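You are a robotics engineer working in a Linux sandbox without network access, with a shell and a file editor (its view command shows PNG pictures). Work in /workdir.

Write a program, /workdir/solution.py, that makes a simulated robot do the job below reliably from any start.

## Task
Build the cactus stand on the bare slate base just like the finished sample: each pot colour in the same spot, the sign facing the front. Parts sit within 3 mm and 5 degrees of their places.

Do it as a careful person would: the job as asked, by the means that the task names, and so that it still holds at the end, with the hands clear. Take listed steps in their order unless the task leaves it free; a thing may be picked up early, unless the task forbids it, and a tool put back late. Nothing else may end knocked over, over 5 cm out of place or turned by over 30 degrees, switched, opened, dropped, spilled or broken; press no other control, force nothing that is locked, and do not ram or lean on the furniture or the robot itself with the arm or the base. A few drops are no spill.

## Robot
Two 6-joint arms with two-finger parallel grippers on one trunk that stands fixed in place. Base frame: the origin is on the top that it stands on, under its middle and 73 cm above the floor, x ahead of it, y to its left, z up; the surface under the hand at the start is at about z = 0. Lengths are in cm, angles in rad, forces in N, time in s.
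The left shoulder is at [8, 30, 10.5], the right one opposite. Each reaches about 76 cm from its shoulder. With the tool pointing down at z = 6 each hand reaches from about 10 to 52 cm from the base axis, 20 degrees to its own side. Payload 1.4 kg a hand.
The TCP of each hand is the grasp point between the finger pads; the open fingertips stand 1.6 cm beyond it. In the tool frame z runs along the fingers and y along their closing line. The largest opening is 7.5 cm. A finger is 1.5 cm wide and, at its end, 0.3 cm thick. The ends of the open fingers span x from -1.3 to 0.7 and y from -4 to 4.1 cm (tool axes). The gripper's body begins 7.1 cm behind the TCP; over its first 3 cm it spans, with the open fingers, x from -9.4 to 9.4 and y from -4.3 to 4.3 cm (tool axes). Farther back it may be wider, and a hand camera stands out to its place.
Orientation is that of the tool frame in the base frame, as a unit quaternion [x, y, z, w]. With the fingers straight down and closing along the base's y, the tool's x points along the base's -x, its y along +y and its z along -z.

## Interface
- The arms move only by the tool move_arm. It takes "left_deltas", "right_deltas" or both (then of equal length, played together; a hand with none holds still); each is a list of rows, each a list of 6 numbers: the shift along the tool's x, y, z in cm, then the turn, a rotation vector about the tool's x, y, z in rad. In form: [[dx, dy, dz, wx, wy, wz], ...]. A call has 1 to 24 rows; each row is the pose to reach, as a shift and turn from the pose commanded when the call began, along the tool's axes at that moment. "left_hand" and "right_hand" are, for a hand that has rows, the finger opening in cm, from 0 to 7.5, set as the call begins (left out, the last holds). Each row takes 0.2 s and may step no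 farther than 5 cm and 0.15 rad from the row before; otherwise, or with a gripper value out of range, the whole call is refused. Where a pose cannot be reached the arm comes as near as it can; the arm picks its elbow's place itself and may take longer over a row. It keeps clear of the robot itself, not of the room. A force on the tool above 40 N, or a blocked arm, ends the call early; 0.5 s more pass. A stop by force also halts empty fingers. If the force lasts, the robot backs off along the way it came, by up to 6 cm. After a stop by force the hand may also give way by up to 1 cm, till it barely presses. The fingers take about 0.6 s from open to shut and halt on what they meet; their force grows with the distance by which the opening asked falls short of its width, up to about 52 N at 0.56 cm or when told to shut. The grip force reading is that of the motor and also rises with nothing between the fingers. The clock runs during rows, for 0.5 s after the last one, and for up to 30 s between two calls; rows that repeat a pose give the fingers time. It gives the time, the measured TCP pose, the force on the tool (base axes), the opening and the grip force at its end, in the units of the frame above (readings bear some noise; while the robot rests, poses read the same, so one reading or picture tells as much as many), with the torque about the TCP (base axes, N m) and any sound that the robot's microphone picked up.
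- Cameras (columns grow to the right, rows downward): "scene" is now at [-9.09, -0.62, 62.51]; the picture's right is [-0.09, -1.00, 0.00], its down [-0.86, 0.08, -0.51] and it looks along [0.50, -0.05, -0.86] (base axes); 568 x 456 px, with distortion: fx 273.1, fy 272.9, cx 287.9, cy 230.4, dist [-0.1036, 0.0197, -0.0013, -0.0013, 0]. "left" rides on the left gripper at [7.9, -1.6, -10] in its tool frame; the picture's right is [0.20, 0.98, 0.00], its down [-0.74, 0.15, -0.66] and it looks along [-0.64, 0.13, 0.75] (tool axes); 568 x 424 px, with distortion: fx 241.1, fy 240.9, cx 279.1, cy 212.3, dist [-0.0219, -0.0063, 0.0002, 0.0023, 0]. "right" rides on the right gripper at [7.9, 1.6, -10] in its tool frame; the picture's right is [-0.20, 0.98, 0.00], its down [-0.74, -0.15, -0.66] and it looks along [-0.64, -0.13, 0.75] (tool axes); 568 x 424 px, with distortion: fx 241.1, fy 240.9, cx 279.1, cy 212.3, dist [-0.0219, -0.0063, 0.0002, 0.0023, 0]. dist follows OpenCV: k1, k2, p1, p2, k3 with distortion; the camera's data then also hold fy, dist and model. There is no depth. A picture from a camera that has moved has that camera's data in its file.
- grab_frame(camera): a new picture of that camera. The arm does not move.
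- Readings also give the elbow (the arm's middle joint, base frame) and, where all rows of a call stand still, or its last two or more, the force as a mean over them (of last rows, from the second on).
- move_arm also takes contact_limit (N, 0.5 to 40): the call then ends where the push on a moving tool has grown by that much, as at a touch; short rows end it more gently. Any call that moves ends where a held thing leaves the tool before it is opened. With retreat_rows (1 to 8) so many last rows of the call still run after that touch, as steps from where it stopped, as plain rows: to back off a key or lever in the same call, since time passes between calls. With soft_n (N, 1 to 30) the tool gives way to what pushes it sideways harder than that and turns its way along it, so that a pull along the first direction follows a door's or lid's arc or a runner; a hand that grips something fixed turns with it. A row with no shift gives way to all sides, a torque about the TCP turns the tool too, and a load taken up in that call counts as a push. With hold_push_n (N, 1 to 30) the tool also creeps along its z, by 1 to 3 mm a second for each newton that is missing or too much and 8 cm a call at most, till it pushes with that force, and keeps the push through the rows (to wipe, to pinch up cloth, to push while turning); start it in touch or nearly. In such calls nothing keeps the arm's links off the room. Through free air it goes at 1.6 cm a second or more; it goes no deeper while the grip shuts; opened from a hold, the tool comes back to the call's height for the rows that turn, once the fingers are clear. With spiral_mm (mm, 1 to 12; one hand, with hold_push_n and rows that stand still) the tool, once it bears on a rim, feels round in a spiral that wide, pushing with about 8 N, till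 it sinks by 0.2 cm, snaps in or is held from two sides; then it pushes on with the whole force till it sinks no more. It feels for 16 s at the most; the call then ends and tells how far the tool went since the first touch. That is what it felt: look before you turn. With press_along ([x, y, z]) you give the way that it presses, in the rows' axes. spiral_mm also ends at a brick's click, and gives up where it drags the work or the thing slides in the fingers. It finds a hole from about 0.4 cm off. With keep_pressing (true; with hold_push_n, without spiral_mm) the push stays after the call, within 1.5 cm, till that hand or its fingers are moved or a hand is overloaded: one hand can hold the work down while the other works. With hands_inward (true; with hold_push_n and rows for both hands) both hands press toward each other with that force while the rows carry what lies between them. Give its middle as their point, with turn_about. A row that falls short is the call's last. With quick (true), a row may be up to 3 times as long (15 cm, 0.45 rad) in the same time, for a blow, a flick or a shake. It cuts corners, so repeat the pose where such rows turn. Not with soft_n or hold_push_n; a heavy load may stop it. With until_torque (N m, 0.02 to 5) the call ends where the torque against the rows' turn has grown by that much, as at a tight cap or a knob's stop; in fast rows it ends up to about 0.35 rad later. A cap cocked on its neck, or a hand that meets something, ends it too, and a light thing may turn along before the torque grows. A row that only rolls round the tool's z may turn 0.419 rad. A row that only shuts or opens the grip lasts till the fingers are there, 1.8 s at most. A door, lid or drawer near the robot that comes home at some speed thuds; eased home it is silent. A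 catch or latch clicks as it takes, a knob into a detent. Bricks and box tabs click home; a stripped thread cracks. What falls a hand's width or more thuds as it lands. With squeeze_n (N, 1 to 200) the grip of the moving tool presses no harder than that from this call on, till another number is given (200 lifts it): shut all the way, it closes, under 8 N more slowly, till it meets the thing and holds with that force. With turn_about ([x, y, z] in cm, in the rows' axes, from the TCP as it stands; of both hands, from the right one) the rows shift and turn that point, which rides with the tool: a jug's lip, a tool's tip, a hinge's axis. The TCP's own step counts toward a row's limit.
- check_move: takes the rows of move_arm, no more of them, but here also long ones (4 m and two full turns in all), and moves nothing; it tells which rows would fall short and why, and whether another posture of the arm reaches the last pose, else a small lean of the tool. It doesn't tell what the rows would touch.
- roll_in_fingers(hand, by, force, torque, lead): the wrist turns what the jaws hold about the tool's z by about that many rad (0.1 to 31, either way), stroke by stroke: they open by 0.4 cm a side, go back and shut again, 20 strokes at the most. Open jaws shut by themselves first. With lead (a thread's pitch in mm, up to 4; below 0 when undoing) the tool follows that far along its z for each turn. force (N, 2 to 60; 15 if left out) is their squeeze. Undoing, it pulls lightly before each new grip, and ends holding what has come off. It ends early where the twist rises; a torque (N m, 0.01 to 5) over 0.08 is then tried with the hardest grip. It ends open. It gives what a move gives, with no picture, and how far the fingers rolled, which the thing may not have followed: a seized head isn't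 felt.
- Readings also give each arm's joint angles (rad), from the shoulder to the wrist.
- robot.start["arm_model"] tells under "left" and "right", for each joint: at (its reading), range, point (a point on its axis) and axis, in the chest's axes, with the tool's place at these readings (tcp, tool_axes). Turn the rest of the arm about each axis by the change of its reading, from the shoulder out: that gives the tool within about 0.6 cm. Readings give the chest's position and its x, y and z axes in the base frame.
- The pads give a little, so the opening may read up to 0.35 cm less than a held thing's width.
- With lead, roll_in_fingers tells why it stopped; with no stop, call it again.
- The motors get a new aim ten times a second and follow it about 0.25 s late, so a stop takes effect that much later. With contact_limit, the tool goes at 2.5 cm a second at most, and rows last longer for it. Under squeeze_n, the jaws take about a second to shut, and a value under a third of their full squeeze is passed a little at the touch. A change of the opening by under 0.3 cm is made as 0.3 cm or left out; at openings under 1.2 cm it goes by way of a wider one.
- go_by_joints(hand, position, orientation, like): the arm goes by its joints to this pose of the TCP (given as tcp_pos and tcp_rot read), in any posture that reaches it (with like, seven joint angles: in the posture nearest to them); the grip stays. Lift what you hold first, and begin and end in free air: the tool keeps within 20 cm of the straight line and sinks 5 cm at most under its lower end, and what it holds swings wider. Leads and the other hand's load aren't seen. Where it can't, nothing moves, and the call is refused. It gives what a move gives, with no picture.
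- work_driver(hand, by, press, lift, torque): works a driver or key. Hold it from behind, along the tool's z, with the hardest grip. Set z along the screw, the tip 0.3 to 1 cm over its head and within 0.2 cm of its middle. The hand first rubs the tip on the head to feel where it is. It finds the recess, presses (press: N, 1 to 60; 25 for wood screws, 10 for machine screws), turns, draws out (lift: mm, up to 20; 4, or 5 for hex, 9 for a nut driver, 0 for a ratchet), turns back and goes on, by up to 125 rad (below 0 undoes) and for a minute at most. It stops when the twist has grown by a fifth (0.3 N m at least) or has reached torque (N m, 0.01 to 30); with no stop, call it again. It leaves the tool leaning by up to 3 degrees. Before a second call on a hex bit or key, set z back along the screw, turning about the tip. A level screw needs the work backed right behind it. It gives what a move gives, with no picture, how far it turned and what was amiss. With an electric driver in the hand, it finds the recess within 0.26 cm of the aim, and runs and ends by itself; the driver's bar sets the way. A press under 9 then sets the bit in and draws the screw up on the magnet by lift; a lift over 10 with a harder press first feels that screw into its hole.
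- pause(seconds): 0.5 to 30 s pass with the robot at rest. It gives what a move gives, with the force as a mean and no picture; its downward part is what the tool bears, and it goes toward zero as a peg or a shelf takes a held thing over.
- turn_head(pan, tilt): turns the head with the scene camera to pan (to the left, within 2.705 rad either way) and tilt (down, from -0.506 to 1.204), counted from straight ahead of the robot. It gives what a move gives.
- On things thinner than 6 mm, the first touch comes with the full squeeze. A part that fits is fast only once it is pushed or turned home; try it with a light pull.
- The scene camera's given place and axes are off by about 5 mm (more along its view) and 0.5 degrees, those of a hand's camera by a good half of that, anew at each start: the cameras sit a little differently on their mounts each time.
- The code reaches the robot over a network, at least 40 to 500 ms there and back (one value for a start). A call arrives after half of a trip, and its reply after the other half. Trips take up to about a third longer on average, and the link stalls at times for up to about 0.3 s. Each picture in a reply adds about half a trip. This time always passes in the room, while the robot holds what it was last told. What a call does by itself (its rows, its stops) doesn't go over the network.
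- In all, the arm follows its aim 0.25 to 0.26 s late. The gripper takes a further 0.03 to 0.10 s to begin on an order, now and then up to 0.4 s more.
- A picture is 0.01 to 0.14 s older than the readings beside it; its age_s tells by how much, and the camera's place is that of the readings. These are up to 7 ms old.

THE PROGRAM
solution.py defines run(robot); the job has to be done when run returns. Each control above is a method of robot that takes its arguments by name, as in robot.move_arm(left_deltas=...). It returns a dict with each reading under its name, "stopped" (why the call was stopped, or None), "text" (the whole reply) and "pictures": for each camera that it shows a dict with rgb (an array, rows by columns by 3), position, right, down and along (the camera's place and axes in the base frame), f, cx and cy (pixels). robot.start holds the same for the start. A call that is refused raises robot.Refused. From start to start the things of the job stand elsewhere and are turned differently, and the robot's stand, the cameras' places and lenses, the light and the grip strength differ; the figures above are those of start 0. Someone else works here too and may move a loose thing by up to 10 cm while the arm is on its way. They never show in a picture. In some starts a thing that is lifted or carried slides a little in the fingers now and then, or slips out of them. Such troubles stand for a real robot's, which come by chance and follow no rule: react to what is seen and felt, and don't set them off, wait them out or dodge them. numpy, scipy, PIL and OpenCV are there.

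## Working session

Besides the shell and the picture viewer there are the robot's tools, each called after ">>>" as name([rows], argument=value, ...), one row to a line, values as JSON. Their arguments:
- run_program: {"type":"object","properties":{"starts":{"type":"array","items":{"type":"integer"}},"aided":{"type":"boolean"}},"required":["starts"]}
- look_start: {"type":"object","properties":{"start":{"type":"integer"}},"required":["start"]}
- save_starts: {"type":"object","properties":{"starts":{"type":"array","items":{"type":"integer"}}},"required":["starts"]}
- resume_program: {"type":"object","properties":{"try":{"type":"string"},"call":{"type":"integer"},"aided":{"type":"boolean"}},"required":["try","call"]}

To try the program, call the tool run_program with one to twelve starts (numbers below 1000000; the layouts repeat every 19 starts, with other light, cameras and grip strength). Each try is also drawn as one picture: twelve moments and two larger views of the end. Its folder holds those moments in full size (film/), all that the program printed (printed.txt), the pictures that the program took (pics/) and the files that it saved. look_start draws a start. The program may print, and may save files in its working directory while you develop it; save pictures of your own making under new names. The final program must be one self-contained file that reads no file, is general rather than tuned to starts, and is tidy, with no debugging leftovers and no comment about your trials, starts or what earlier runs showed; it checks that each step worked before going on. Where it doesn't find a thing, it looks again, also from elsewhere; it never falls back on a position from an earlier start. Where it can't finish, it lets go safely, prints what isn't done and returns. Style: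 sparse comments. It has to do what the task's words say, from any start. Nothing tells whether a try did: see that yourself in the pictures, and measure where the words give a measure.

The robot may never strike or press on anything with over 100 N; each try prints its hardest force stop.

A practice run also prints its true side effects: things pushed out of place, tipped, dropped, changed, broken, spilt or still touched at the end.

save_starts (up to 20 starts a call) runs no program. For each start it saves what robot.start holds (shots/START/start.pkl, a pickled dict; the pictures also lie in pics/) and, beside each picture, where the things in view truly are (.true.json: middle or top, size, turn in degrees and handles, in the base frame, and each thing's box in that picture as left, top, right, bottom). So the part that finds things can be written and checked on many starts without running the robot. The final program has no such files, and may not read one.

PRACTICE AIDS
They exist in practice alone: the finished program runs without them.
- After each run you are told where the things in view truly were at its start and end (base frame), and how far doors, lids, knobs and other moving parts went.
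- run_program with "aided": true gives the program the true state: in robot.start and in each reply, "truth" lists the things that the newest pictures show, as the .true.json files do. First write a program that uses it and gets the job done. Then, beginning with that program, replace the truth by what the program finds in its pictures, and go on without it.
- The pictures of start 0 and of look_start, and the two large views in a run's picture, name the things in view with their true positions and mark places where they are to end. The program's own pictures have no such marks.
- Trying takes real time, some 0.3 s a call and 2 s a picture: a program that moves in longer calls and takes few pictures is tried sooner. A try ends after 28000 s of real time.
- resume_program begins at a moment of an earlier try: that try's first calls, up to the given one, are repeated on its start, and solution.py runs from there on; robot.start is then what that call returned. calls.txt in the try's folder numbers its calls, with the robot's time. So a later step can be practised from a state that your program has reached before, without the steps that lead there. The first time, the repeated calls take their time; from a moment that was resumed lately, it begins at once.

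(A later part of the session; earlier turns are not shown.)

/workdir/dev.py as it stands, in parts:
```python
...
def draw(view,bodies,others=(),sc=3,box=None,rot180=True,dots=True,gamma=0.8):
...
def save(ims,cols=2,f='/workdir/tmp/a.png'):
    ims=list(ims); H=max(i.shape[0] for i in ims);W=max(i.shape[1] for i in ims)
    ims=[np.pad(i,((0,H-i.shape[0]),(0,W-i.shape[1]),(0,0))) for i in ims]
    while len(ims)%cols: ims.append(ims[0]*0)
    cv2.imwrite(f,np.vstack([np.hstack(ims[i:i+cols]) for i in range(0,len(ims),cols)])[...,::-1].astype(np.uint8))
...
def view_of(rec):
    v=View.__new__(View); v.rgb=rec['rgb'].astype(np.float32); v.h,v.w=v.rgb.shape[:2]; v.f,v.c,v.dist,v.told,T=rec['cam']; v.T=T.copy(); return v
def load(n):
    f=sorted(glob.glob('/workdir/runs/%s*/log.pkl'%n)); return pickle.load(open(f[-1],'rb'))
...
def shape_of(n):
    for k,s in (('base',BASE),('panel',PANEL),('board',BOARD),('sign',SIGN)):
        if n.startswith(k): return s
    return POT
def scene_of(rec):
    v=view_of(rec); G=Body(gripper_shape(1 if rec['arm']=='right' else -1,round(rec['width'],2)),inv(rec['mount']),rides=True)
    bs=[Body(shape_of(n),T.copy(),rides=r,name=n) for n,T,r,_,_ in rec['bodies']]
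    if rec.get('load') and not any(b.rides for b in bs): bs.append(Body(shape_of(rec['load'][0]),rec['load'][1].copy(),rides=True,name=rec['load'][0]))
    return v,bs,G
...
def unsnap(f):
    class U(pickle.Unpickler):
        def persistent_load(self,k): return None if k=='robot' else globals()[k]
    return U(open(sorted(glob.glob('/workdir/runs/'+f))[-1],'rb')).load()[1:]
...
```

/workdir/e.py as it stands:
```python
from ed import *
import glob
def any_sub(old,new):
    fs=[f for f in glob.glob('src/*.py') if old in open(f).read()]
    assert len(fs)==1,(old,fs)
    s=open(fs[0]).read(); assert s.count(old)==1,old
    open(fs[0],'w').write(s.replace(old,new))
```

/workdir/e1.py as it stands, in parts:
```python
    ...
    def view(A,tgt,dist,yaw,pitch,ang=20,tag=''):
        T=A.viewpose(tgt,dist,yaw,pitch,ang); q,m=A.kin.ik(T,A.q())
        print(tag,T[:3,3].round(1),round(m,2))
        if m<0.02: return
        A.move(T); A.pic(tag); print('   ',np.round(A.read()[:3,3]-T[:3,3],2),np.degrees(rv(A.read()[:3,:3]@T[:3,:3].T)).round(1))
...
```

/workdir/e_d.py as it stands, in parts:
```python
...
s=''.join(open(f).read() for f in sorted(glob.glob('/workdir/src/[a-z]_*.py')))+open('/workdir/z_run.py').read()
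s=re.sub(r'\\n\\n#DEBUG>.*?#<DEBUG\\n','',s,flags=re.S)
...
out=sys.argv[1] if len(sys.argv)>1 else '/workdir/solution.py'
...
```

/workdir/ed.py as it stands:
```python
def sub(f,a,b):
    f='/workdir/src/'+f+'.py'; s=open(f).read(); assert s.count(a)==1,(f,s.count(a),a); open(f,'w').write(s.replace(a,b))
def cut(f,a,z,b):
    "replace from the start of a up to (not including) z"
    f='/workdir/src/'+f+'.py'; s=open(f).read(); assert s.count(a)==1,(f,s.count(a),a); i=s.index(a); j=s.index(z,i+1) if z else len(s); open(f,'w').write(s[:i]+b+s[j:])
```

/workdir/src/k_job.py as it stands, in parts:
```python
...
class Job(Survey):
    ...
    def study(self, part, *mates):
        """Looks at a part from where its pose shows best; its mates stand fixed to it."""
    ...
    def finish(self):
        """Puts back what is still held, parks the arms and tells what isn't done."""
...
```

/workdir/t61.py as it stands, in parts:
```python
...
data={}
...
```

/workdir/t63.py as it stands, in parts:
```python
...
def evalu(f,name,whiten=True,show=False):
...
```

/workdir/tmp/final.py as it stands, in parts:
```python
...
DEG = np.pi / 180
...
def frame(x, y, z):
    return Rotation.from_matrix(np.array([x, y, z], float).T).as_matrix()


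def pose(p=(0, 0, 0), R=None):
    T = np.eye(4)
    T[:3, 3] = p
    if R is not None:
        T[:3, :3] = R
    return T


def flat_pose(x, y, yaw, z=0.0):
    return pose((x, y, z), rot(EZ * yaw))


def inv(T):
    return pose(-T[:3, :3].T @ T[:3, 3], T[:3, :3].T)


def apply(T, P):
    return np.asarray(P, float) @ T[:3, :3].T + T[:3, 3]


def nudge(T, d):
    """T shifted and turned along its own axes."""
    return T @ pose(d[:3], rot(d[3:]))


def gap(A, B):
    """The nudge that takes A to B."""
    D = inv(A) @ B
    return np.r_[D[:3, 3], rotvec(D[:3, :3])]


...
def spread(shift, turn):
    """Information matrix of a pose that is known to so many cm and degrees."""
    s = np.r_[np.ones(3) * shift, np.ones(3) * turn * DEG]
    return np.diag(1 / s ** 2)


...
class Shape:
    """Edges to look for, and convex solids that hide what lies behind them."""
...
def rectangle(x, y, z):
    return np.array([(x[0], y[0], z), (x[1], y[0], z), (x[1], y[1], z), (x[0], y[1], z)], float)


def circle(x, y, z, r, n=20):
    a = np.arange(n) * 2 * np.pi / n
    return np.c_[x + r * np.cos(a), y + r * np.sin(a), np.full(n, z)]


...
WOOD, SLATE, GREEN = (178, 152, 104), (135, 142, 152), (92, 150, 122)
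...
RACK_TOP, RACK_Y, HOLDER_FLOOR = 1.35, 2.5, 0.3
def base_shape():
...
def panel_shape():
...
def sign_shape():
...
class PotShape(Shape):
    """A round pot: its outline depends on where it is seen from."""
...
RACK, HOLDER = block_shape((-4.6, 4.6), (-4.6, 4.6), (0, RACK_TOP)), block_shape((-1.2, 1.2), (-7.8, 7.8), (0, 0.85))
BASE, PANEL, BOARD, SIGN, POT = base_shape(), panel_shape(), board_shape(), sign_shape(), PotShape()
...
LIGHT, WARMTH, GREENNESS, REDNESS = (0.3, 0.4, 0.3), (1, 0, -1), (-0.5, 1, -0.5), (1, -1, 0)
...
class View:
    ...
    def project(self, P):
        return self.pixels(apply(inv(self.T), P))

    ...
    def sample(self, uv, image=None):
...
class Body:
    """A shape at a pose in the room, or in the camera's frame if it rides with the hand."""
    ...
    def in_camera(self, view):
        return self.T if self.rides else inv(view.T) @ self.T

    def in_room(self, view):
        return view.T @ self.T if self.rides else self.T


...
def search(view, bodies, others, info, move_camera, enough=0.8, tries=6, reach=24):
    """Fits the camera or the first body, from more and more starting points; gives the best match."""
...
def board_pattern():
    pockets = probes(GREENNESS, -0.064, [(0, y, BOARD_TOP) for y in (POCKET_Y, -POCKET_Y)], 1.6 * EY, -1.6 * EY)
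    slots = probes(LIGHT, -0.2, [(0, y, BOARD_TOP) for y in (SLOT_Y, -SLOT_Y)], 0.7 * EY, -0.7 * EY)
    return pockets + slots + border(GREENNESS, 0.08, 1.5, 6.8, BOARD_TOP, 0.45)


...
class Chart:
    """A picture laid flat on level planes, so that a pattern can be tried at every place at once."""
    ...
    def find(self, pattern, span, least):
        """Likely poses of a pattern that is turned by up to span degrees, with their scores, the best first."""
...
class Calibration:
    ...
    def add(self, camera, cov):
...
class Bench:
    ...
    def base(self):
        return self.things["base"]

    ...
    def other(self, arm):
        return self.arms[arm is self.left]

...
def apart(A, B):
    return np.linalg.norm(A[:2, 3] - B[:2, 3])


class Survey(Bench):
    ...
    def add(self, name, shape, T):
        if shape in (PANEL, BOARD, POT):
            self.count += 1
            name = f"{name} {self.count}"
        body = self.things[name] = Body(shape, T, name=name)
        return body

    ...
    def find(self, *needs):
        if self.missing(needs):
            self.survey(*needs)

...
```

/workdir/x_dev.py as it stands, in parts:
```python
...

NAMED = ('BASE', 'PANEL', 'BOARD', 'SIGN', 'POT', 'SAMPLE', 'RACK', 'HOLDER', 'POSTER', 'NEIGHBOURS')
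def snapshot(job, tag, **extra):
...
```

```bash
cd /workdir && cat > tmp/ed3.py <<'EOF'
from e import *
any_sub('''    """The colour of a pot's near wall, as numbers that lie close together for pots of one colour."""
    eye = inv(pot.in_camera(view))[:3, 3]
    P = [(r * np.cos(a), r * np.sin(a), z) for a in np.arctan2(eye[1], eye[0]) + np.linspace(-0.7, 0.7, 7)
         for r, z in ((0.8, 0.8), (0.83, 1.0), (1.0, 1.5), (1.0, 1.65))]
    colour = np.log(view.sample(view.project(apply(pot.in_room(view), P))) + 12)
    return np.median(colour @ np.array([LIGHT, WARMTH, REDNESS]).T, 0) * [0.5, 0.7, 1]
''','''    """The colour of a pot's collar, scaled so that sun, shade and the table's reflection change it by about 1."""
    eye = inv(pot.in_camera(view))[:3, 3]
    P = [(np.cos(a), np.sin(a), z) for a in np.arctan2(eye[1], eye[0]) + np.linspace(-0.68, 0.68, 7)
         for z in (1.45, 1.55, 1.65, 1.78)]
    colour = view.sample(view.project(apply(pot.in_room(view), P)))
    total = colour.sum(1, keepdims=True) + 100
    hue = colour / total @ np.array([(-10, -4, 14), (40, -33, -7), (39, -78, 39)]).T
    return np.median(hue + np.log(total) * [6.6, 0, 0], 0)
''')
any_sub('pdist(tints).min() > 0.2','pdist(tints).min() > 2')
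EOF
python tmp/ed3.py; cat > t64.py <<'EOF'
from t63 import *
def f(r):
    c=r[[3,4,5,6],1:8].reshape(-1,3); s=c.sum(1,keepdims=True)+100
    return np.median(c/s@np.array([(-10, -4, 14), (40, -33, -7), (39, -78, 39)]).T+np.log(s)*[6.6,0,0],0)
evalu(f,'final',[1,1,1])
print(np.sort([pdist([f(s[0]) for s in S]).min() for S,_,_ in data.values()])[:8])
R=np.array([np.linalg.norm([f(l[0])-f(s[0]) for s,l in zip(S,Lo)],axis=1) for S,Lo,_ in data.values()]); print(R.max(0),np.median(R,0))
EOF
python t64.py; grep -n "LIGHT\|WARMTH" src/*.py | cut -c1-120
python - <<'EOF'
from dev import *
L=load('042_start198')
v,bs,G=scene_of(L[28]); a=draw(v,bs,[G],sc=2)
job,ex=unsnap('042_start198/snap_089*')
d=np.array(L[28]['kw']['d']); print(d, bs[0].T[:3,3], job.things['panel 2'].T[:3,3], job.base.T[:3,3])
save([a],1)
EOF
```

```text
odd 040_start182 [2.  2.3 2.  1.8 2.3 1.9]
final gap 22.2 2.4 149 white/black| 2.5 202 white/black| 2.6 151 white/black| 2.6 151 white/black| 2.7 145 white/pink| med 3.7 [1 1 1]
[3.793 3.96  4.151 4.207 4.35  4.441 4.468 4.496]
[5.163 3.37  4.102 7.465 5.114 4.233] [2.674 2.523 1.575 2.482 1.894 1.97 ]
src/c_vision.py:5:LIGHT, WARMTH, GREENNESS, REDNESS = (0.3, 0.4, 0.3), (1, 0, -1), (-0.5, 1, -0.5), (1, -1, 0)
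src/c_visionz.py:21:    out = 2 * probes(WARMTH, 0.25, [(-5.67, y, BASE_TOP) for y in (-3, -1.5, 0, 1.5, 3)], 1.1 * EX)
src/c_visionz.py:23:    out += probes(LIGHT, -0.3, slots, 0.9 * EY, -0.9 * EY)
src/c_visionz.py:24:    out += [p for p in border(WARMTH, 0.25, 6.3, 7.5, BASE_TOP, 0.9, False) if not levels or p[3][0]
src/c_visionz.py:35:    slots = probes(LIGHT, -0.2, [(0, y, BOARD_TOP) for y in (SLOT_Y, -SLOT_Y)], 0.7 * EY, -0.7 * EY)
src/c_visionz.py:55:    return out + probes(LIGHT, -0.2, [(-0.2, 0, 1.7)], 3.7 * EY, -3.7 * EY)
src/c_visionz.py:101:            hues = np.float32([LIGHT, WARMTH, GREENNESS]).T * np.float32([0.6, 0.7, 2])
src/c_visionz.py:109:        tinted = np.tanh(np.abs(near @ np.float32(WARMTH)).mean(0) / 0.3)
[ 0.795 -3.905 -0.282  2.175  0.09  -1.336] [44.593 10.123  1.068] [44.651  5.124  1.35 ] [29.708 -6.069 -0.   ]
```

View /workdir/tmp/a.png

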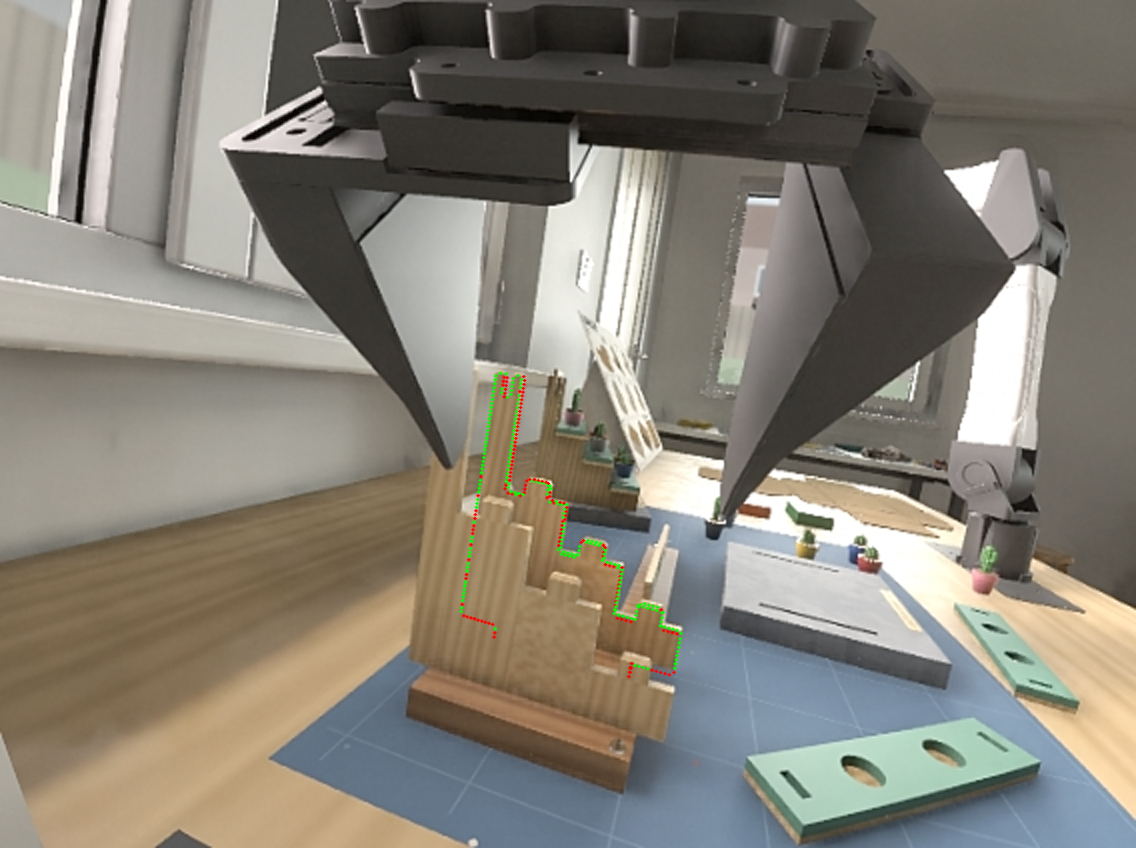

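```bash
cd /workdir && sed -n 1,80p src/b_shapes.py; grep -h "part panel" runs/0[34]*/log.txt | awk '$1<40' | awk '{print $4,$6,$7}' | head -0; for d in runs/038* runs/04*; do awk -v d=${d#runs/} '/snapshot .* panel_1/{exit} /part panel|part sign/{print d,$0}' $d/log.txt; done | cut -c1-120 | grep panel
```

```text
# ---------------------------------------------------------------- the kit and the gripper

SOLID, CREASE, DARK, WARM, PLAIN, RIM, LIMB, FAINT = range(8)


class Shape:
    """Edges to look for, and convex solids that hide what lies behind them."""

    def __init__(self, colour, step=0.2, halo=0.0):
        self.colour, self.step, self.halo = np.array(colour, float), step, halo
        self.lines, self.solids = [], []

    def line(self, a, b, n1, n2, kind=SOLID, trim=0.08):
        self.lines.append((np.array(a, float), np.array(b, float), unit(n1), unit(n2), kind, trim))

    def box(self, x, y, z):
        self.solids.append(np.array(list(itertools.product(x, y, z)), float))

    def loop(self, corners, normal, kind, inward=False, trim=0.08):
        """The border of a face whose corners run anticlockwise about its normal."""
        for a, b in zip(corners, np.roll(corners, -1, 0)):
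            self.line(a, b, normal, np.cross(b - a, normal) * (-1 if inward else 1), kind, trim)

    def prism(self, corners, depth):
        """The edges of a face swept along depth; its corners run anticlockwise about depth."""
        corners, depth = np.array(corners, float), np.array(depth, float)
        self.loop(corners + depth, unit(depth), SOLID)
        self.loop(corners[::-1], -unit(depth), SOLID)
        for a, b, c in zip(np.roll(corners, 1, 0), corners, np.roll(corners, -1, 0)):
            if np.cross(b - a, c - b) @ depth > 0:
                self.line(b, b + depth, np.cross(b - a, depth), np.cross(c - b, depth))

    def finish(self):
        rows = []
        for a, b, n1, n2, kind, trim in self.lines:
            length = np.linalg.norm(b - a)
            count = max(1, int(round((length - 2 * trim) / self.step)))
            for t in (trim + (np.arange(count) + 0.5) / count * (length - 2 * trim)) / length:
                rows.append(np.r_[a + t * (b - a), (b - a) / length, n1, n2, kind])
        self.rows = np.array(rows).reshape(-1, 13)
        faces = [np.unique(ConvexHull(s).equations.round(5), axis=0) for s in self.solids]
        most = max([len(f) for f in faces], default=0)
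        self.planes = np.array([np.vstack([f] + [f[:1]] * (most - len(f))) for f in faces])
        self.corners = np.vstack(self.solids) if self.solids else np.zeros((1, 3))
        self.centre = (self.corners.min(0) + self.corners.max(0)) / 2
        self.radius = np.linalg.norm(self.corners - self.centre, axis=1).max()
        self.blocks = np.array([np.r_[s.min(0), s.max(0), 0] for s in self.solids])
        return self

    def skin(self, step):
        """Points along the edges of its solids."""
        out = []
        for s in self.solids:
            for face in ConvexHull(s).simplices:
                for a, b in itertools.combinations(s[face], 2):
                    out.append(np.linspace(a, b, 2 + int(np.linalg.norm(b - a) / step)))
        out = np.vstack(out)
        return out[np.unique(np.round(out / step * 1.5), axis=0, return_index=True)[1]]

    def points(self, eye):
        r = self.rows
        return r[:, :3], r[:, 3:6], r[:, 6:9], r[:, 9:12], r[:, 12].astype(int)


def rectangle(x, y, z):
    return np.array([(x[0], y[0], z), (x[1], y[0], z), (x[1], y[1], z), (x[0], y[1], z)], float)


def circle(x, y, z, r, n=20):
    a = np.arange(n) * 2 * np.pi / n
    return np.c_[x + r * np.cos(a), y + r * np.sin(a), np.full(n, z)]


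@functools.lru_cache(64)
def gripper_shape(side, opening):
    """The fingers at this opening and the body behind them, in the tool's frame."""
    S = Shape((1, 1, 1), halo=0.06)
    for s in (1, -1):
038_start134 26 part panel 1 l score=0.75 d=[-0.53,-0.53,-0.1,-2.52,0.05,-0.97] n=236.
038_start137 26 part panel 1 l score=0.82 d=[0.46,0.41,-0.25,0.04,0.1,0.3] n=233.
038_start138 28 part panel 1 l score=0.83 d=[0.25,0.55,-0.31,-0.48,0.12,1.13] n=225.
038_start142 32 part panel 12 l score=0.83 d=[0.24,0.08,-0.26,-0.09,-0.02,-1.31] n=221.
038_start143 27 part panel 1 l score=0.84 d=[0.55,0.07,-0.4,-0.8,-0.12,-1.51] n=256.
038_start145 26 part panel 1 l score=0.77 d=[-0.09,0.05,-0.25,-0.25,0.2,0.62] n=225.
038_start149 27 part panel 1 l score=0.88 d=[0.75,0.33,-0.18,0.11,0.15,0.42] n=204.
038_start151 26 part panel 1 l score=0.85 d=[-0.17,0.02,-0.26,0.28,-0.33,1.8] n=250.
038_start152 26 part panel 1 l score=0.87 d=[1.14,0.1,-0.36,-0.26,0.06,0.89] n=214.
038_start157 26 part panel 1 l score=0.85 d=[0.75,0.01,-0.35,-0.34,0.22,1.12] n=236.
038_start163 26 part panel 1 l score=0.7 d=[-0.75,-0.32,-0.64,-1.26,0.19,-0.16] n=238.
038_start169 34 part panel 1 r score=0.88 d=[0.66,-0.46,-0.37,-1.27,0.15,-1.78] n=292.
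040_start171 28 part panel 1 l score=0.86 d=[0.03,-0.1,-0.34,-0.55,-0.01,-1.88] n=259.
040_start179 26 part panel 1 l score=0.89 d=[0.4,0.3,-0.21,0.18,0.09,-1.54] n=271.
040_start180 26 part panel 1 l score=0.82 d=[-0.02,-0.17,-0.19,0.17,0.16,-1.79] n=240.
040_start182 26 part panel 1 l score=0.85 d=[-0.34,-0.16,-0.37,-0.45,-0.33,4.52] n=226.
041_start183 26 part panel 1 l score=0.73 d=[-0.47,0.16,-0.28,-1.98,0.15,0.74] n=221.
041_start184 31 part panel 1 l score=0.84 d=[0.72,0.49,-0.36,-0.17,-0.29,-1.3] n=204.
041_start185 26 part panel 1 l score=0.7 d=[-0.14,-0.2,-0.26,-1.34,-0.15,1.1] n=205.
041_start186 26 part panel 1 l score=0.92 d=[0.15,0.2,-0.24,-0.35,-0.13,0.56] n=263.
041_start187 26 part panel 1 l score=0.85 d=[0.42,0.53,-0.12,-0.12,-0.13,1.12] n=228.
041_start188 32 part panel 1 r score=0.87 d=[0.21,-0.55,-0.42,-1.12,0.15,1.19] n=294.
041_start189 28 part panel 1 l score=0.86 d=[0.52,0.28,-0.29,0.33,-0.14,-2.27] n=258.
041_start190 26 part panel 1 l score=0.82 d=[-0.28,-0.03,-0.38,-0.61,-0.01,1.02] n=274.
041_start191 26 part panel 1 l score=0.78 d=[0.23,-0.08,-0.22,-0.64,-0.13,0.62] n=233.
041_start192 26 part panel 1 l score=0.83 d=[0.41,0.14,-0.24,-0.36,-0.01,-1.98] n=238.
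041_start193 27 part panel 1 l score=0.83 d=[0.21,0.12,-0.24,-0.17,0.24,-1.07] n=231.
041_start194 27 part panel 1 l score=0.77 d=[0.24,0.18,-0.35,0.2,0.38,-1.83] n=221.
042_start188 38 part panel 1 r score=0.88 d=[0.41,-1.06,-0.32,-1.25,0.04,-1.86] n=303.
042_start192 26 part panel 1 l score=0.8 d=[0.19,0.14,-0.21,-0.84,0.08,1.12] n=235.
042_start195 26 part panel 1 l score=0.81 d=[0.06,0.02,-0.13,-1.45,0.35,0.49] n=226.
042_start196 26 part panel 1 l score=0.79 d=[0.29,0.07,-0.24,-0.78,-0.01,-0.92] n=242.
042_start197 26 part panel 1 l score=0.83 d=[-0.05,0.23,-0.29,-0.25,-0.24,0.79] n=249.
042_start198 28 part panel 1 l score=0.65 d=[0.79,-3.91,-0.28,2.18,0.09,-1.34] n=289.
042_start199 36 part panel 1 l score=0.86 d=[0.4,0.02,-0.3,-0.24,0.04,-2.06] n=241.
042_start200 26 part panel 1 l score=0.9 d=[-0.01,0.08,-0.3,-0.61,0.17,-2.45] n=264.
042_start201 27 part panel 1 l score=0.74 d=[0.41,0.35,-0.58,-0.2,0.03,-2.41] n=206.
042_start202 27 part panel 1 l score=0.89 d=[0.53,0.12,-0.25,-0.11,0.09,-1.72] n=232.
042_start203 52 part panel 1 l score=0.86 d=[-0.28,0.06,-0.46,-0.35,0.19,-2.71] n=250.
042_start204 26 part panel 1 l score=0.84 d=[0.34,0.25,-0.23,-2.39,0.28,-2.69] n=236.
```

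```bash
cd /workdir && cat > t65.py <<'EOF'
from dev import *
from multiprocessing import Pool
def pair_shape():
    S = Shape(WOOD)
    for shift in ((0, RACK_Y, RACK_TOP), (0, -RACK_Y, RACK_TOP)):
        S.lines += [(a + shift, b + shift, *rest) for a, b, *rest in PANEL.lines]
        S.solids += [s + shift for s in PANEL.solids]
    return S.finish()
PAIR=pair_shape()
def work(d):
    L=pickle.load(open(d+'/log.pkl','rb')); r=[r for r in L if r['tag'].startswith('part panel')][0]
    v,bs,G=scene_of(r); dd=np.array(r['kw']['d'])/[1,1,1,57,57,57]; T=bs[0].T
    before=T@inv(nudge(np.eye(4),dd)); rack=before@pose((0,-RACK_Y,-RACK_TOP)); out=[]
    rng=np.random.default_rng(0)
    for k in range(3):
        st=nudge(rack,rng.normal(size=6)*[.6,.6,0,0,0,.03]*(k>0))
        b=Body(PAIR,st); s=search(v,[b],[G,Body(RACK,st)],spread([.7,.7,.25],[1,.5,3.3]),False,.85,6,40)
        p=Body(PANEL,st@pose((0,RACK_Y,RACK_TOP))); s1=search(v,[p],[G,Body(RACK,st),Body(PANEL,st@pose((0,-RACK_Y,RACK_TOP)))],spread([.7,.7,.25],[2,.5,3.3]),False,.85,6,40)
        out.append('%.2f %s | %.2f %s'%(s,gap(before,b.T@pose((0,RACK_Y,RACK_TOP)))[:2].round(1),s1,gap(before,p.T)[:2].round(1)))
    return d[-3:]+' '+'  ;  '.join(out)
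for o in Pool(2).imap(work,['runs/042_start198']+sorted(glob.glob('runs/04[12]*'))): print(o,flush=True)
EOF
timeout 575 python t65.py
```

```text
198 0.76 [0.9 0.7] | 0.65 [ 0.8 -3.9]  ;  0.75 [0.9 0.7] | 0.86 [0.9 0.7]  ;  0.76 [0.9 0.7] | 0.68 [ 0.8 -4. ]
183 0.75 [-0.5  0.3] | 0.73 [-0.5  0.2]  ;  0.72 [-0.5  0.3] | 0.73 [-0.5  0.2]  ;  0.76 [-0.5  0.3] | 0.69 [-0.5  0.1]
184 0.79 [0.7 0.5] | 0.84 [0.7 0.5]  ;  0.78 [0.7 0.5] | 0.83 [0.7 0.5]  ;  0.78 [0.7 0.5] | 0.82 [0.7 0.5]
185 0.74 [-0.1 -0.2] | 0.70 [-0.1 -0.2]  ;  0.72 [-0.1 -0.2] | 0.74 [-0.1 -0.2]  ;  0.74 [-0.1 -0.2] | 0.70 [-0.1 -0.2]
186 0.85 [0.2 0.2] | 0.92 [0.2 0.2]  ;  0.86 [0.1 0.3] | 0.91 [0.2 0.2]  ;  0.86 [0.2 0.3] | 0.92 [0.2 0.2]
187 0.75 [0.4 0.6] | 0.85 [0.4 0.5]  ;  0.75 [0.4 0.6] | 0.87 [0.4 0.5]  ;  0.75 [0.4 0.6] | 0.83 [0.4 0.5]
188 0.78 [ 0.2 -0.6] | 0.87 [ 0.2 -0.5]  ;  0.79 [ 0.2 -0.6] | 0.86 [ 0.2 -0.5]  ;  0.79 [ 0.2 -0.5] | 0.88 [ 0.2 -0.5]
189 0.78 [0.5 0.3] | 0.86 [0.5 0.3]  ;  0.78 [0.5 0.3] | 0.85 [0.5 0.3]  ;  0.79 [0.5 0.3] | 0.85 [0.5 0.3]
190 0.72 [-0.3 -0. ] | 0.82 [-0.3 -0. ]  ;  0.72 [-0.3 -0. ] | 0.82 [-0.3 -0. ]  ;  0.72 [-0.3 -0. ] | 0.83 [-0.3 -0. ]
191 0.75 [ 0.2 -0.1] | 0.78 [ 0.2 -0.1]  ;  0.75 [ 0.2 -0.1] | 0.78 [ 0.2 -0.1]  ;  0.75 [ 0.2 -0.1] | 0.77 [ 0.2 -0.1]
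192 0.76 [0.4 0.1] | 0.83 [0.4 0.1]  ;  0.75 [0.4 0.1] | 0.82 [0.4 0.1]  ;  0.77 [0.4 0.1] | 0.81 [0.4 0.2]
193 0.75 [0.2 0.1] | 0.83 [0.2 0.1]  ;  0.74 [0.2 0.1] | 0.84 [0.2 0.1]  ;  0.74 [0.2 0.1] | 0.71 [ 0.1 -4.6]
194 0.78 [0.3 0.2] | 0.78 [0.2 0.2]  ;  0.78 [0.2 0.2] | 0.82 [0.3 0.1]  ;  0.77 [0.3 0.2] | 0.77 [0.2 0.2]
188 0.80 [ 0.4 -1.1] | 0.88 [ 0.4 -1.1]  ;  0.80 [ 0.4 -1. ] | 0.88 [ 0.4 -1.1]  ;  0.80 [ 0.4 -1. ] | 0.88 [ 0.4 -1. ]
192 0.75 [0.2 0.1] | 0.80 [0.2 0.1]  ;  0.76 [0.2 0.1] | 0.82 [0.2 0.1]  ;  0.77 [0.2 0.1] | 0.81 [0.2 0.1]
195 0.71 [0.1 0. ] | 0.81 [0.1 0. ]  ;  0.70 [0.1 0. ] | 0.82 [0.1 0. ]  ;  0.70 [0.1 0. ] | 0.79 [ 0.1 -0. ]
196 0.73 [0.3 0.1] | 0.79 [0.3 0.1]  ;  0.74 [0.3 0.1] | 0.80 [0.3 0.1]  ;  0.74 [0.3 0.2] | 0.77 [ 0.2 -0.1]
197 0.77 [-0.   0.3] | 0.83 [-0.1  0.2]  ;  0.76 [-0.   0.2] | 0.84 [-0.   0.2]  ;  0.77 [-0.   0.2] | 0.84 [-0.1  0.3]
198 0.76 [0.9 0.7] | 0.65 [ 0.8 -3.9]  ;  0.75 [0.9 0.7] | 0.86 [0.9 0.7]  ;  0.76 [0.9 0.7] | 0.68 [ 0.8 -4. ]
199 0.76 [0.4 0. ] | 0.86 [0.4 0. ]  ;  0.77 [0.4 0. ] | 0.87 [0.4 0. ]  ;  0.77 [0.4 0. ] | 0.85 [0.4 0. ]
200 0.83 [0.  0.1] | 0.90 [-0.   0.1]  ;  0.83 [0.  0.1] | 0.89 [-0.   0.1]  ;  0.83 [0.  0.1] | 0.89 [-0.   0.1]
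201 0.74 [0.4 0.4] | 0.74 [0.4 0.3]  ;  0.73 [0.4 0.4] | 0.74 [0.4 0.3]  ;  0.74 [0.4 0.4] | 0.73 [0.4 0.3]
202 0.81 [0.5 0.2] | 0.89 [0.5 0.1]  ;  0.81 [0.5 0.1] | 0.88 [0.5 0.1]  ;  0.81 [0.5 0.2] | 0.88 [0.5 0.1]
203 0.82 [-0.3  0.1] | 0.86 [-0.3  0.1]  ;  0.82 [-0.3  0.1] | 0.87 [-0.3  0.1]  ;  0.81 [-0.3  0.1] | 0.87 [-0.3  0.1]
204 0.75 [0.3 0.3] | 0.84 [0.3 0.3]  ;  0.75 [0.3 0.3] | 0.86 [0.3 0.3]  ;  0.75 [0.3 0.4] | 0.85 [0.3 0.2]
```

```bash
cd /workdir && cat > tmp/ed4.py <<'EOF'
from e import *
any_sub('''def board_shape():
''','''def pair_shape():
    """Both panels as they stand in the rack, in its frame."""
    S, panel = Shape(WOOD), panel_shape()
    for shift in ((0, RACK_Y, RACK_TOP), (0, -RACK_Y, RACK_TOP)):
        S.lines += [(a + shift, b + shift, *rest) for a, b, *rest in panel.lines]
        S.solids += [s + shift for s in panel.solids]
    return S.finish()


def board_shape():
''')
any_sub('''BASE, PANEL, BOARD, SIGN, POT = base_shape(), panel_shape(), board_shape(), sign_shape(), PotShape()''','''BASE, PANEL, PAIR, BOARD, SIGN, POT = base_shape(), panel_shape(), pair_shape(), board_shape(), sign_shape(), PotShape()''')
any_sub('''                self.racked = [self.add("panel", PANEL, nudge(T, [0, y, RACK_TOP, 0, 0, 0])) for y in (RACK_Y, -RACK_Y)]
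                self.racked += [self.add("rack", RACK, T), *self.furniture[-2:]]
''','''                self.racked = [self.add("panels", PAIR, T), self.add("rack", RACK, T), *self.furniture[-2:]]
''')
any_sub('''    def take(self, part, plan):
''','''    def study_panels(self):
        """Finds both panels at once, so that neither is taken for the other."""
        self.study(*self.racked)
        pair = self.things.pop("panels")
        for y in (RACK_Y, -RACK_Y):
            self.add("panel", PANEL, pair.T @ pose((0, y, RACK_TOP))).studied = pair.studied

    def take(self, part, plan):
''')
any_sub('''                     lambda: self.study(*self.racked), lambda:''','''                     self.study_panels, lambda:''')
any_sub('''if part.shape is PANEL else tilt''','''if part.shape in (PANEL, PAIR) else tilt''')
EOF
python tmp/ed4.py; sed -i "s/'POSTER', 'NEIGHBOURS')/'POSTER', 'NEIGHBOURS', 'PAIR')/" x_dev.py; sed -i "s/(('base',BASE),('panel',PANEL)/(('base',BASE),('panels',PAIR),('panel',PANEL)/" dev.py
grep -v "calibrate\|settle" runs/042_start203/log.txt | head -30 | sed -E "s/\('(panel|rack|holder|sign|base|sample|pot)[^)]*\),? ?//g" | cut -c1-200; cat src/c_visionz.py
```

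```text
0 survey  things=[('board 3', 10.8, 2.0, -12), ('board 4', 31.5, 6.0, -27), ]
9 stayed  score=0.94 d=[0.01,0.01,0.,0.,-0.,-0.08]
18 stayed  score=0.94 d=[0.,0.01,-0.,0.,-0.,-0.03]
19 survey  things=[('board 3', 10.8, 2.0, -12), ('board 4', 31.5, 6.0, -27), ]
20 survey  things=[('board 3', 10.8, 2.0, -12), ('board 4', 31.5, 6.0, -27), ]
21 survey  things=[('board 3', 10.8, 2.0, -12), ('board 4', 31.5, 6.0, -27), ]
22 survey  things=[('board 3', 10.8, 2.0, -12), ('board 4', 31.5, 6.0, -27), ]
23 survey  things=[('board 4', 31.5, 6.0, -27), ('board 3', 10.8, 2.0, -12), ]
24 survey  things=[('board 4', 31.5, 6.0, -27), ('board 3', 10.8, 2.0, -12), ]
25 survey  things=[('board 3', 10.8, 2.0, -12), ('board 4', 31.5, 6.0, -27), ]
26 survey  things=[('board 3', 10.8, 2.0, -12), ('board 4', 31.5, 6.0, -27), ]
27 survey  things=[('board 3', 10.8, 2.0, -12), ('board 4', 31.5, 6.0, -27), ]
28 survey  things=[('board 3', 10.8, 2.0, -12), ('board 4', 31.5, 6.0, -27), ]
29 TROUBLE the boards can't be found 
30 survey  things=[('board 3', 10.8, 2.0, -12), ('board 4', 31.5, 6.0, -27), ]
31 survey  things=[('board 3', 10.8, 2.0, -12), ('board 4', 31.5, 6.0, -27), ]
32 survey  things=[('board 3', 10.8, 2.0, -12), ('board 4', 31.5, 6.0, -27), ]
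33 survey  things=[('board 3', 10.8, 2.0, -12), ('board 4', 31.5, 6.0, -27), ]
34 survey  things=[('board 4', 31.5, 6.0, -27), ('board 3', 10.8, 2.0, -12), ]
35 survey  things=[('board 4', 31.5, 6.0, -27), ('board 3', 10.8, 2.0, -12), ]
36 survey  things=[('board 3', 10.8, 2.0, -12), ('board 4', 31.5, 6.0, -27), ]
37 survey  things=[('board 3', 10.8, 2.0, -12), ('board 4', 31.5, 6.0, -27), ]
38 survey  things=[('board 3', 10.8, 2.0, -12), ('board 4', 31.5, 6.0, -27), ]
39 survey  things=[('board 3', 10.8, 2.0, -12), ('board 4', 31.5, 6.0, -27), ]
40 TROUBLE the boards can't be found 
41 survey  things=[('board 3', 10.8, 2.0, -12), ('board 4', 31.5, 6.0, -27), ]
42 survey  things=[('board 3', 10.8, 2.0, -12), ('board 4', 31.5, 6.0, -27), ('board 36', 60.0, 5.5, 24), ]
43 sample r score=0.99 d=[0.39,-0.32,-0.1,-0.01,0.,-0.02] tints=[[2.27,0.23,0.33],
[1.95,-0.03,-0.18],
[2.38,0.08,-0.03],


# ---------------------------------------------------------------- finding things on the table

def probes(hue, contrast, points, *ways, signed=True):
    """Pairs of places, the first of which has that much more of a hue than the second."""
    return [(hue, contrast, signed, np.array(p, float), np.add(p, way)) for p in points for way in ways]


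def border(hue, contrast, x, y, z, width, signed=True):
    out = []
    for s in (1, -1):
        across, along = np.linspace(0.7 - y, y - 0.7, int(y / 1.2) + 1), np.linspace(0.7 - x, x - 0.7, int(x / 1.5) + 2)
        out += probes(hue, contrast, [(s * (x - width), v, z) for v in across], (2 * s * width, 0, 0), signed=signed)
        out += probes(hue, contrast, [(u, s * (y - width), z) for u in along], (0, 2 * s * width, 0), signed=signed)
    return out


def stand_pattern(panels=(), levels=()):
    """A base with panels on these sides and boards on these levels."""
    out = 2 * probes(WARMTH, 0.25, [(-5.67, y, BASE_TOP) for y in (-3, -1.5, 0, 1.5, 3)], 1.1 * EX)
    slots = [(x, s * SLOT_Y, BASE_TOP) for x in (-2.3, -0.4, 1.6, 3.5) for s in (1, -1) if s not in panels]
    out += probes(LIGHT, -0.3, slots, 0.9 * EY, -0.9 * EY)
    out += [p for p in border(WARMTH, 0.25, 6.3, 7.5, BASE_TOP, 0.9, False) if not levels or p[3][0] < -3]
    for k, s in itertools.product(levels, (1, -1)):
        x, z = STEP_X[k] + SLOT_X, STEP_Z[k] + BASE_TOP + BOARD_TOP
        out += probes(MINT, 0.15, [(x + u, s * 6.4, z) for u in (-1, 1)], s * EY)
        out += probes(MINT, 0.15, [(x - 1, s * y, z) for y in (0.5, 4.4)], -2.2 * EX)
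        out += probes(MINT, 0.1, [(x + 1, s * 4.4, z)], EX)
    return out


def board_pattern():
    pockets = probes(GREENNESS, -0.064, [(0, y, BOARD_TOP) for y in (POCKET_Y, -POCKET_Y)], 1.6 * EY, -1.6 * EY)
    slots = probes(LIGHT, -0.2, [(0, y, BOARD_TOP) for y in (SLOT_Y, -SLOT_Y)], 0.7 * EY, -0.7 * EY)
    return pockets + slots + border(GREENNESS, 0.08, 1.5, 6.8, BOARD_TOP, 0.45)


def rack_pattern():
    out = probes(REDNESS, 0.2, [(3.8, y, RACK_TOP) for y in (-1.2, 0, 1.2)], 1.4 * EX)
    out += probes(REDNESS, 0.2, [(-3.8, y, RACK_TOP) for y in (-3.7, -1.2, 0, 1.2, 3.7)], (-1.8, 0, -RACK_TOP))
    for s in (1, -1):
        out += probes(REDNESS, 0.2, [(x, s * 3.9, RACK_TOP) for x in (-3, -1, 1, 3)], 1.4 * s * EY)
        for x, z in zip(STEP_X[:2], np.array(STEP_Z) + RACK_TOP):
            out += probes(STRAW, 0.15, [(x, s * RACK_Y, z + 0.4), (x - 1.5, s * RACK_Y, z - 0.8)], -2 * s * EY)
    return out


def holder_pattern():
    out = probes(REDNESS, 0.25, [(-0.9, y, 0.85) for y in np.linspace(-7, 7, 8)], -1.4 * EX)
    out += probes(REDNESS, 0.1, [(-0.9, y, 0.85) for y in np.linspace(-4, 4, 6)], (0.7, 0, 1.1))
    for s in (1, -1):
        out += probes(REDNESS, 0.25, [(x, s * 7.3, 0.85) for x in (-0.6, 0, 0.6)], s * EY)
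        out += probes(REDNESS, 0.25, [(0, s * y, 3.0) for y in (3, 6)], 1.2 * EX)
    return out + probes(LIGHT, -0.2, [(-0.2, 0, 1.7)], 3.7 * EY, -3.7 * EY)


class Chart:
    """A picture laid flat on level planes, so that a pattern can be tried at every place at once."""
    CELL, EDGE = 0.25, 44

    def __init__(self, view, x=(3, 66), y=(-50, 40)):
        self.view, self.log = view, np.log(cv2.GaussianBlur(view.rgb, (0, 0), 0.5) + 12)
        axes = [np.arange(a / self.CELL - self.EDGE, b / self.CELL + self.EDGE) * self.CELL for a, b in (x, y)]
        self.grid, self.levels = np.stack(np.meshgrid(*axes, [0.0], indexing="ij"), -1)[:, :, 0], {}

    def level(self, z, hue=None):
        if (z, hue) not in self.levels:
            if hue is None:
                uv = self.view.project(self.grid + z * EZ)
                self.levels[z, hue] = self.view.sample(uv, self.log) * self.view.inside(uv, 0)[..., None]
            else:
                self.levels[z, hue] = self.level(z) @ np.float32(hue)
        return self.levels[z, hue]

    def at(self, p, hue=None):
        i, j = np.round(p[:2] / self.CELL).astype(int) + self.EDGE
        level = self.level(round(p[2], 1), hue)
        return level[i:i + len(level) - 2 * self.EDGE, j:j + level.shape[1] - 2 * self.EDGE]

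    def peaks(self, score, yaw, apart, least):
        score = cv2.GaussianBlur(score, (0, 0), 0.7)
        top = np.argwhere((score == ndimage.maximum_filter(score, int(2 * apart / self.CELL))) & (score > least))
        found = [(score[i, j], flat_pose(*self.grid[i + self.EDGE, j + self.EDGE, :2], yaw[i, j])) for i, j in top]
        return sorted(found, key=lambda f: -f[0])

    def find(self, pattern, span, least):
        """Likely poses of a pattern that is turned by up to span degrees, with their scores, the best first."""
        yaws, scores = np.arange(-span, span + 1, 3) * DEG, []
        for yaw in yaws:
            R, score = rot(EZ * yaw), 0
            for hue, contrast, signed, p, q in pattern:
                d = (self.at(R @ p, hue) - self.at(R @ q, hue)) * np.float32(1 / contrast)
                score = score + np.tanh(d if signed else np.abs(d))
            scores.append(score / len(pattern))
        return self.peaks(np.max(scores, 0), yaws[np.argmax(scores, 0)], 1.5, least)

    def find_pots(self, least):
        """Discs with a green middle that stand out from the bare table or mat all round."""
        def differ(a, b):
            hues = np.float32([LIGHT, WARMTH, GREENNESS]).T * np.float32([0.6, 0.7, 2])
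            return np.sort(np.linalg.norm((a - b) @ hues, axis=-1), 0)

        rim, near, far = (np.array([self.at(p) for p in circle(0, 0, z, r, 12)])
                          for z, r in ((1.8, 0.75), (1.5, 1.8), (1.5, 2.8)))
        plant = (self.at(2.2 * EZ) + self.at(2.6 * EZ)) / 2
        green = np.tanh(np.sort((plant - rim) @ np.float32(GREENNESS), 0)[3] / 0.1)
        edged = np.tanh(differ(rim, near)[2] / 0.25)
        tinted = np.tanh(np.abs(near @ np.float32(WARMTH)).mean(0) / 0.3)
        busy = np.tanh(differ(near, far)[:8].mean(0) / 0.1)
        score = (green + edged + 1.2 * tinted - 0.8 * busy) / 3
        return self.peaks(score, np.zeros_like(score), 1.6, least)


def pot_tint(view, pot):
    """The colour of a pot's collar, scaled so that sun, shade and the table's reflection change it by about 1."""
    eye = inv(pot.in_camera(view))[:3, 3]
    P = [(np.cos(a), np.sin(a), z) for a in np.arctan2(eye[1], eye[0]) + np.linspace(-0.68, 0.68, 7)
         for z in (1.45, 1.55, 1.65, 1.78)]
    colour = view.sample(view.project(apply(pot.in_room(view), P)))
    total = colour.sum(1, keepdims=True) + 100
    hue = colour / total @ np.array([(-10, -4, 14), (40, -33, -7), (39, -78, 39)]).T
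    return np.median(hue + np.log(total) * [6.6, 0, 0], 0)
```

```bash
cd /workdir && python - <<'EOF'
from dev import *
L=load('042_start203'); ims=[]
T=flat_pose(59.6,5.6,27*DEG)
for i in (19,20,21,25,26,27,28,42):
    v=view_of(L[i]); im=v.rgb.astype(np.uint8).copy()
    c=Chart(v); F=c.find(board_pattern(),90,0.2); print(i,v.T[:3,3].round(),[(round(float(s),2),T_[:2,3].round(1).tolist()) for s,T_ in F[:5]],[(round(float(s),2)) for s,T_ in F if apart(T_,T)<2.5])
    for p in v.project(apply(T,rectangle((-1.5,1.5),(-6.8,6.8),.8))): cv2.circle(im,tuple(np.clip(p,-99,999).astype(int)),2,(255,0,0),-1)
    if im.shape[0]==424: im=im[::-1,::-1].copy()
    cv2.putText(im,str(i),(5,20),0,.7,(255,255,0),2); ims.append(im)
save(ims,3)
EOF
```

```text
19 [-9. -1. 63.] [(0.89, [10.8, 2.0]), (0.79, [31.5, 6.0]), (0.6, [59.5, 5.5]), (0.51, [55.8, -36.5]), (0.5, [42.2, -12.5])] [0.6]
20 [-9. -3. 64.] [(0.88, [11.0, 1.8]), (0.81, [31.8, 6.0]), (0.53, [60.2, 5.5]), (0.48, [42.5, -12.8]), (0.48, [27.5, -49.8])] [0.53]
21 [-9.  1. 63.] [(0.86, [10.8, 2.0]), (0.78, [31.2, 6.0]), (0.61, [59.0, 5.5]), (0.51, [50.2, -33.0]), (0.51, [42.0, -12.5])] [0.61]
25 [32. 17. 20.] [(0.92, [11.0, 2.0]), (0.57, [31.5, 5.8]), (0.48, [29.5, 2.2]), (0.48, [12.2, 7.0]), (0.46, [24.8, -49.5])] []
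26 [27. 11. 24.] [(0.94, [31.2, 6.5]), (0.5, [33.5, 11.0]), (0.49, [29.0, 1.8]), (0.44, [58.2, 5.2]), (0.42, [47.2, -46.8])] [0.44]
27 [ 39. -15.  21.] [(0.49, [59.5, 4.8]), (0.47, [40.0, 10.5]), (0.47, [32.5, 5.5]), (0.38, [34.8, 10.0]), (0.38, [54.2, 3.8])] [0.49]
28 [ 9. 24. 21.] [(0.47, [25.8, 37.5]), (0.42, [42.0, 36.0]), (0.38, [41.8, 38.5]), (0.35, [31.0, 32.2]), (0.35, [37.0, 35.5])] []
42 [-9. -4. 64.] [(0.88, [11.0, 1.8]), (0.8, [31.8, 6.0]), (0.56, [60.0, 5.5]), (0.48, [42.8, -12.8]), (0.47, [27.5, -49.8])] [0.56]
```

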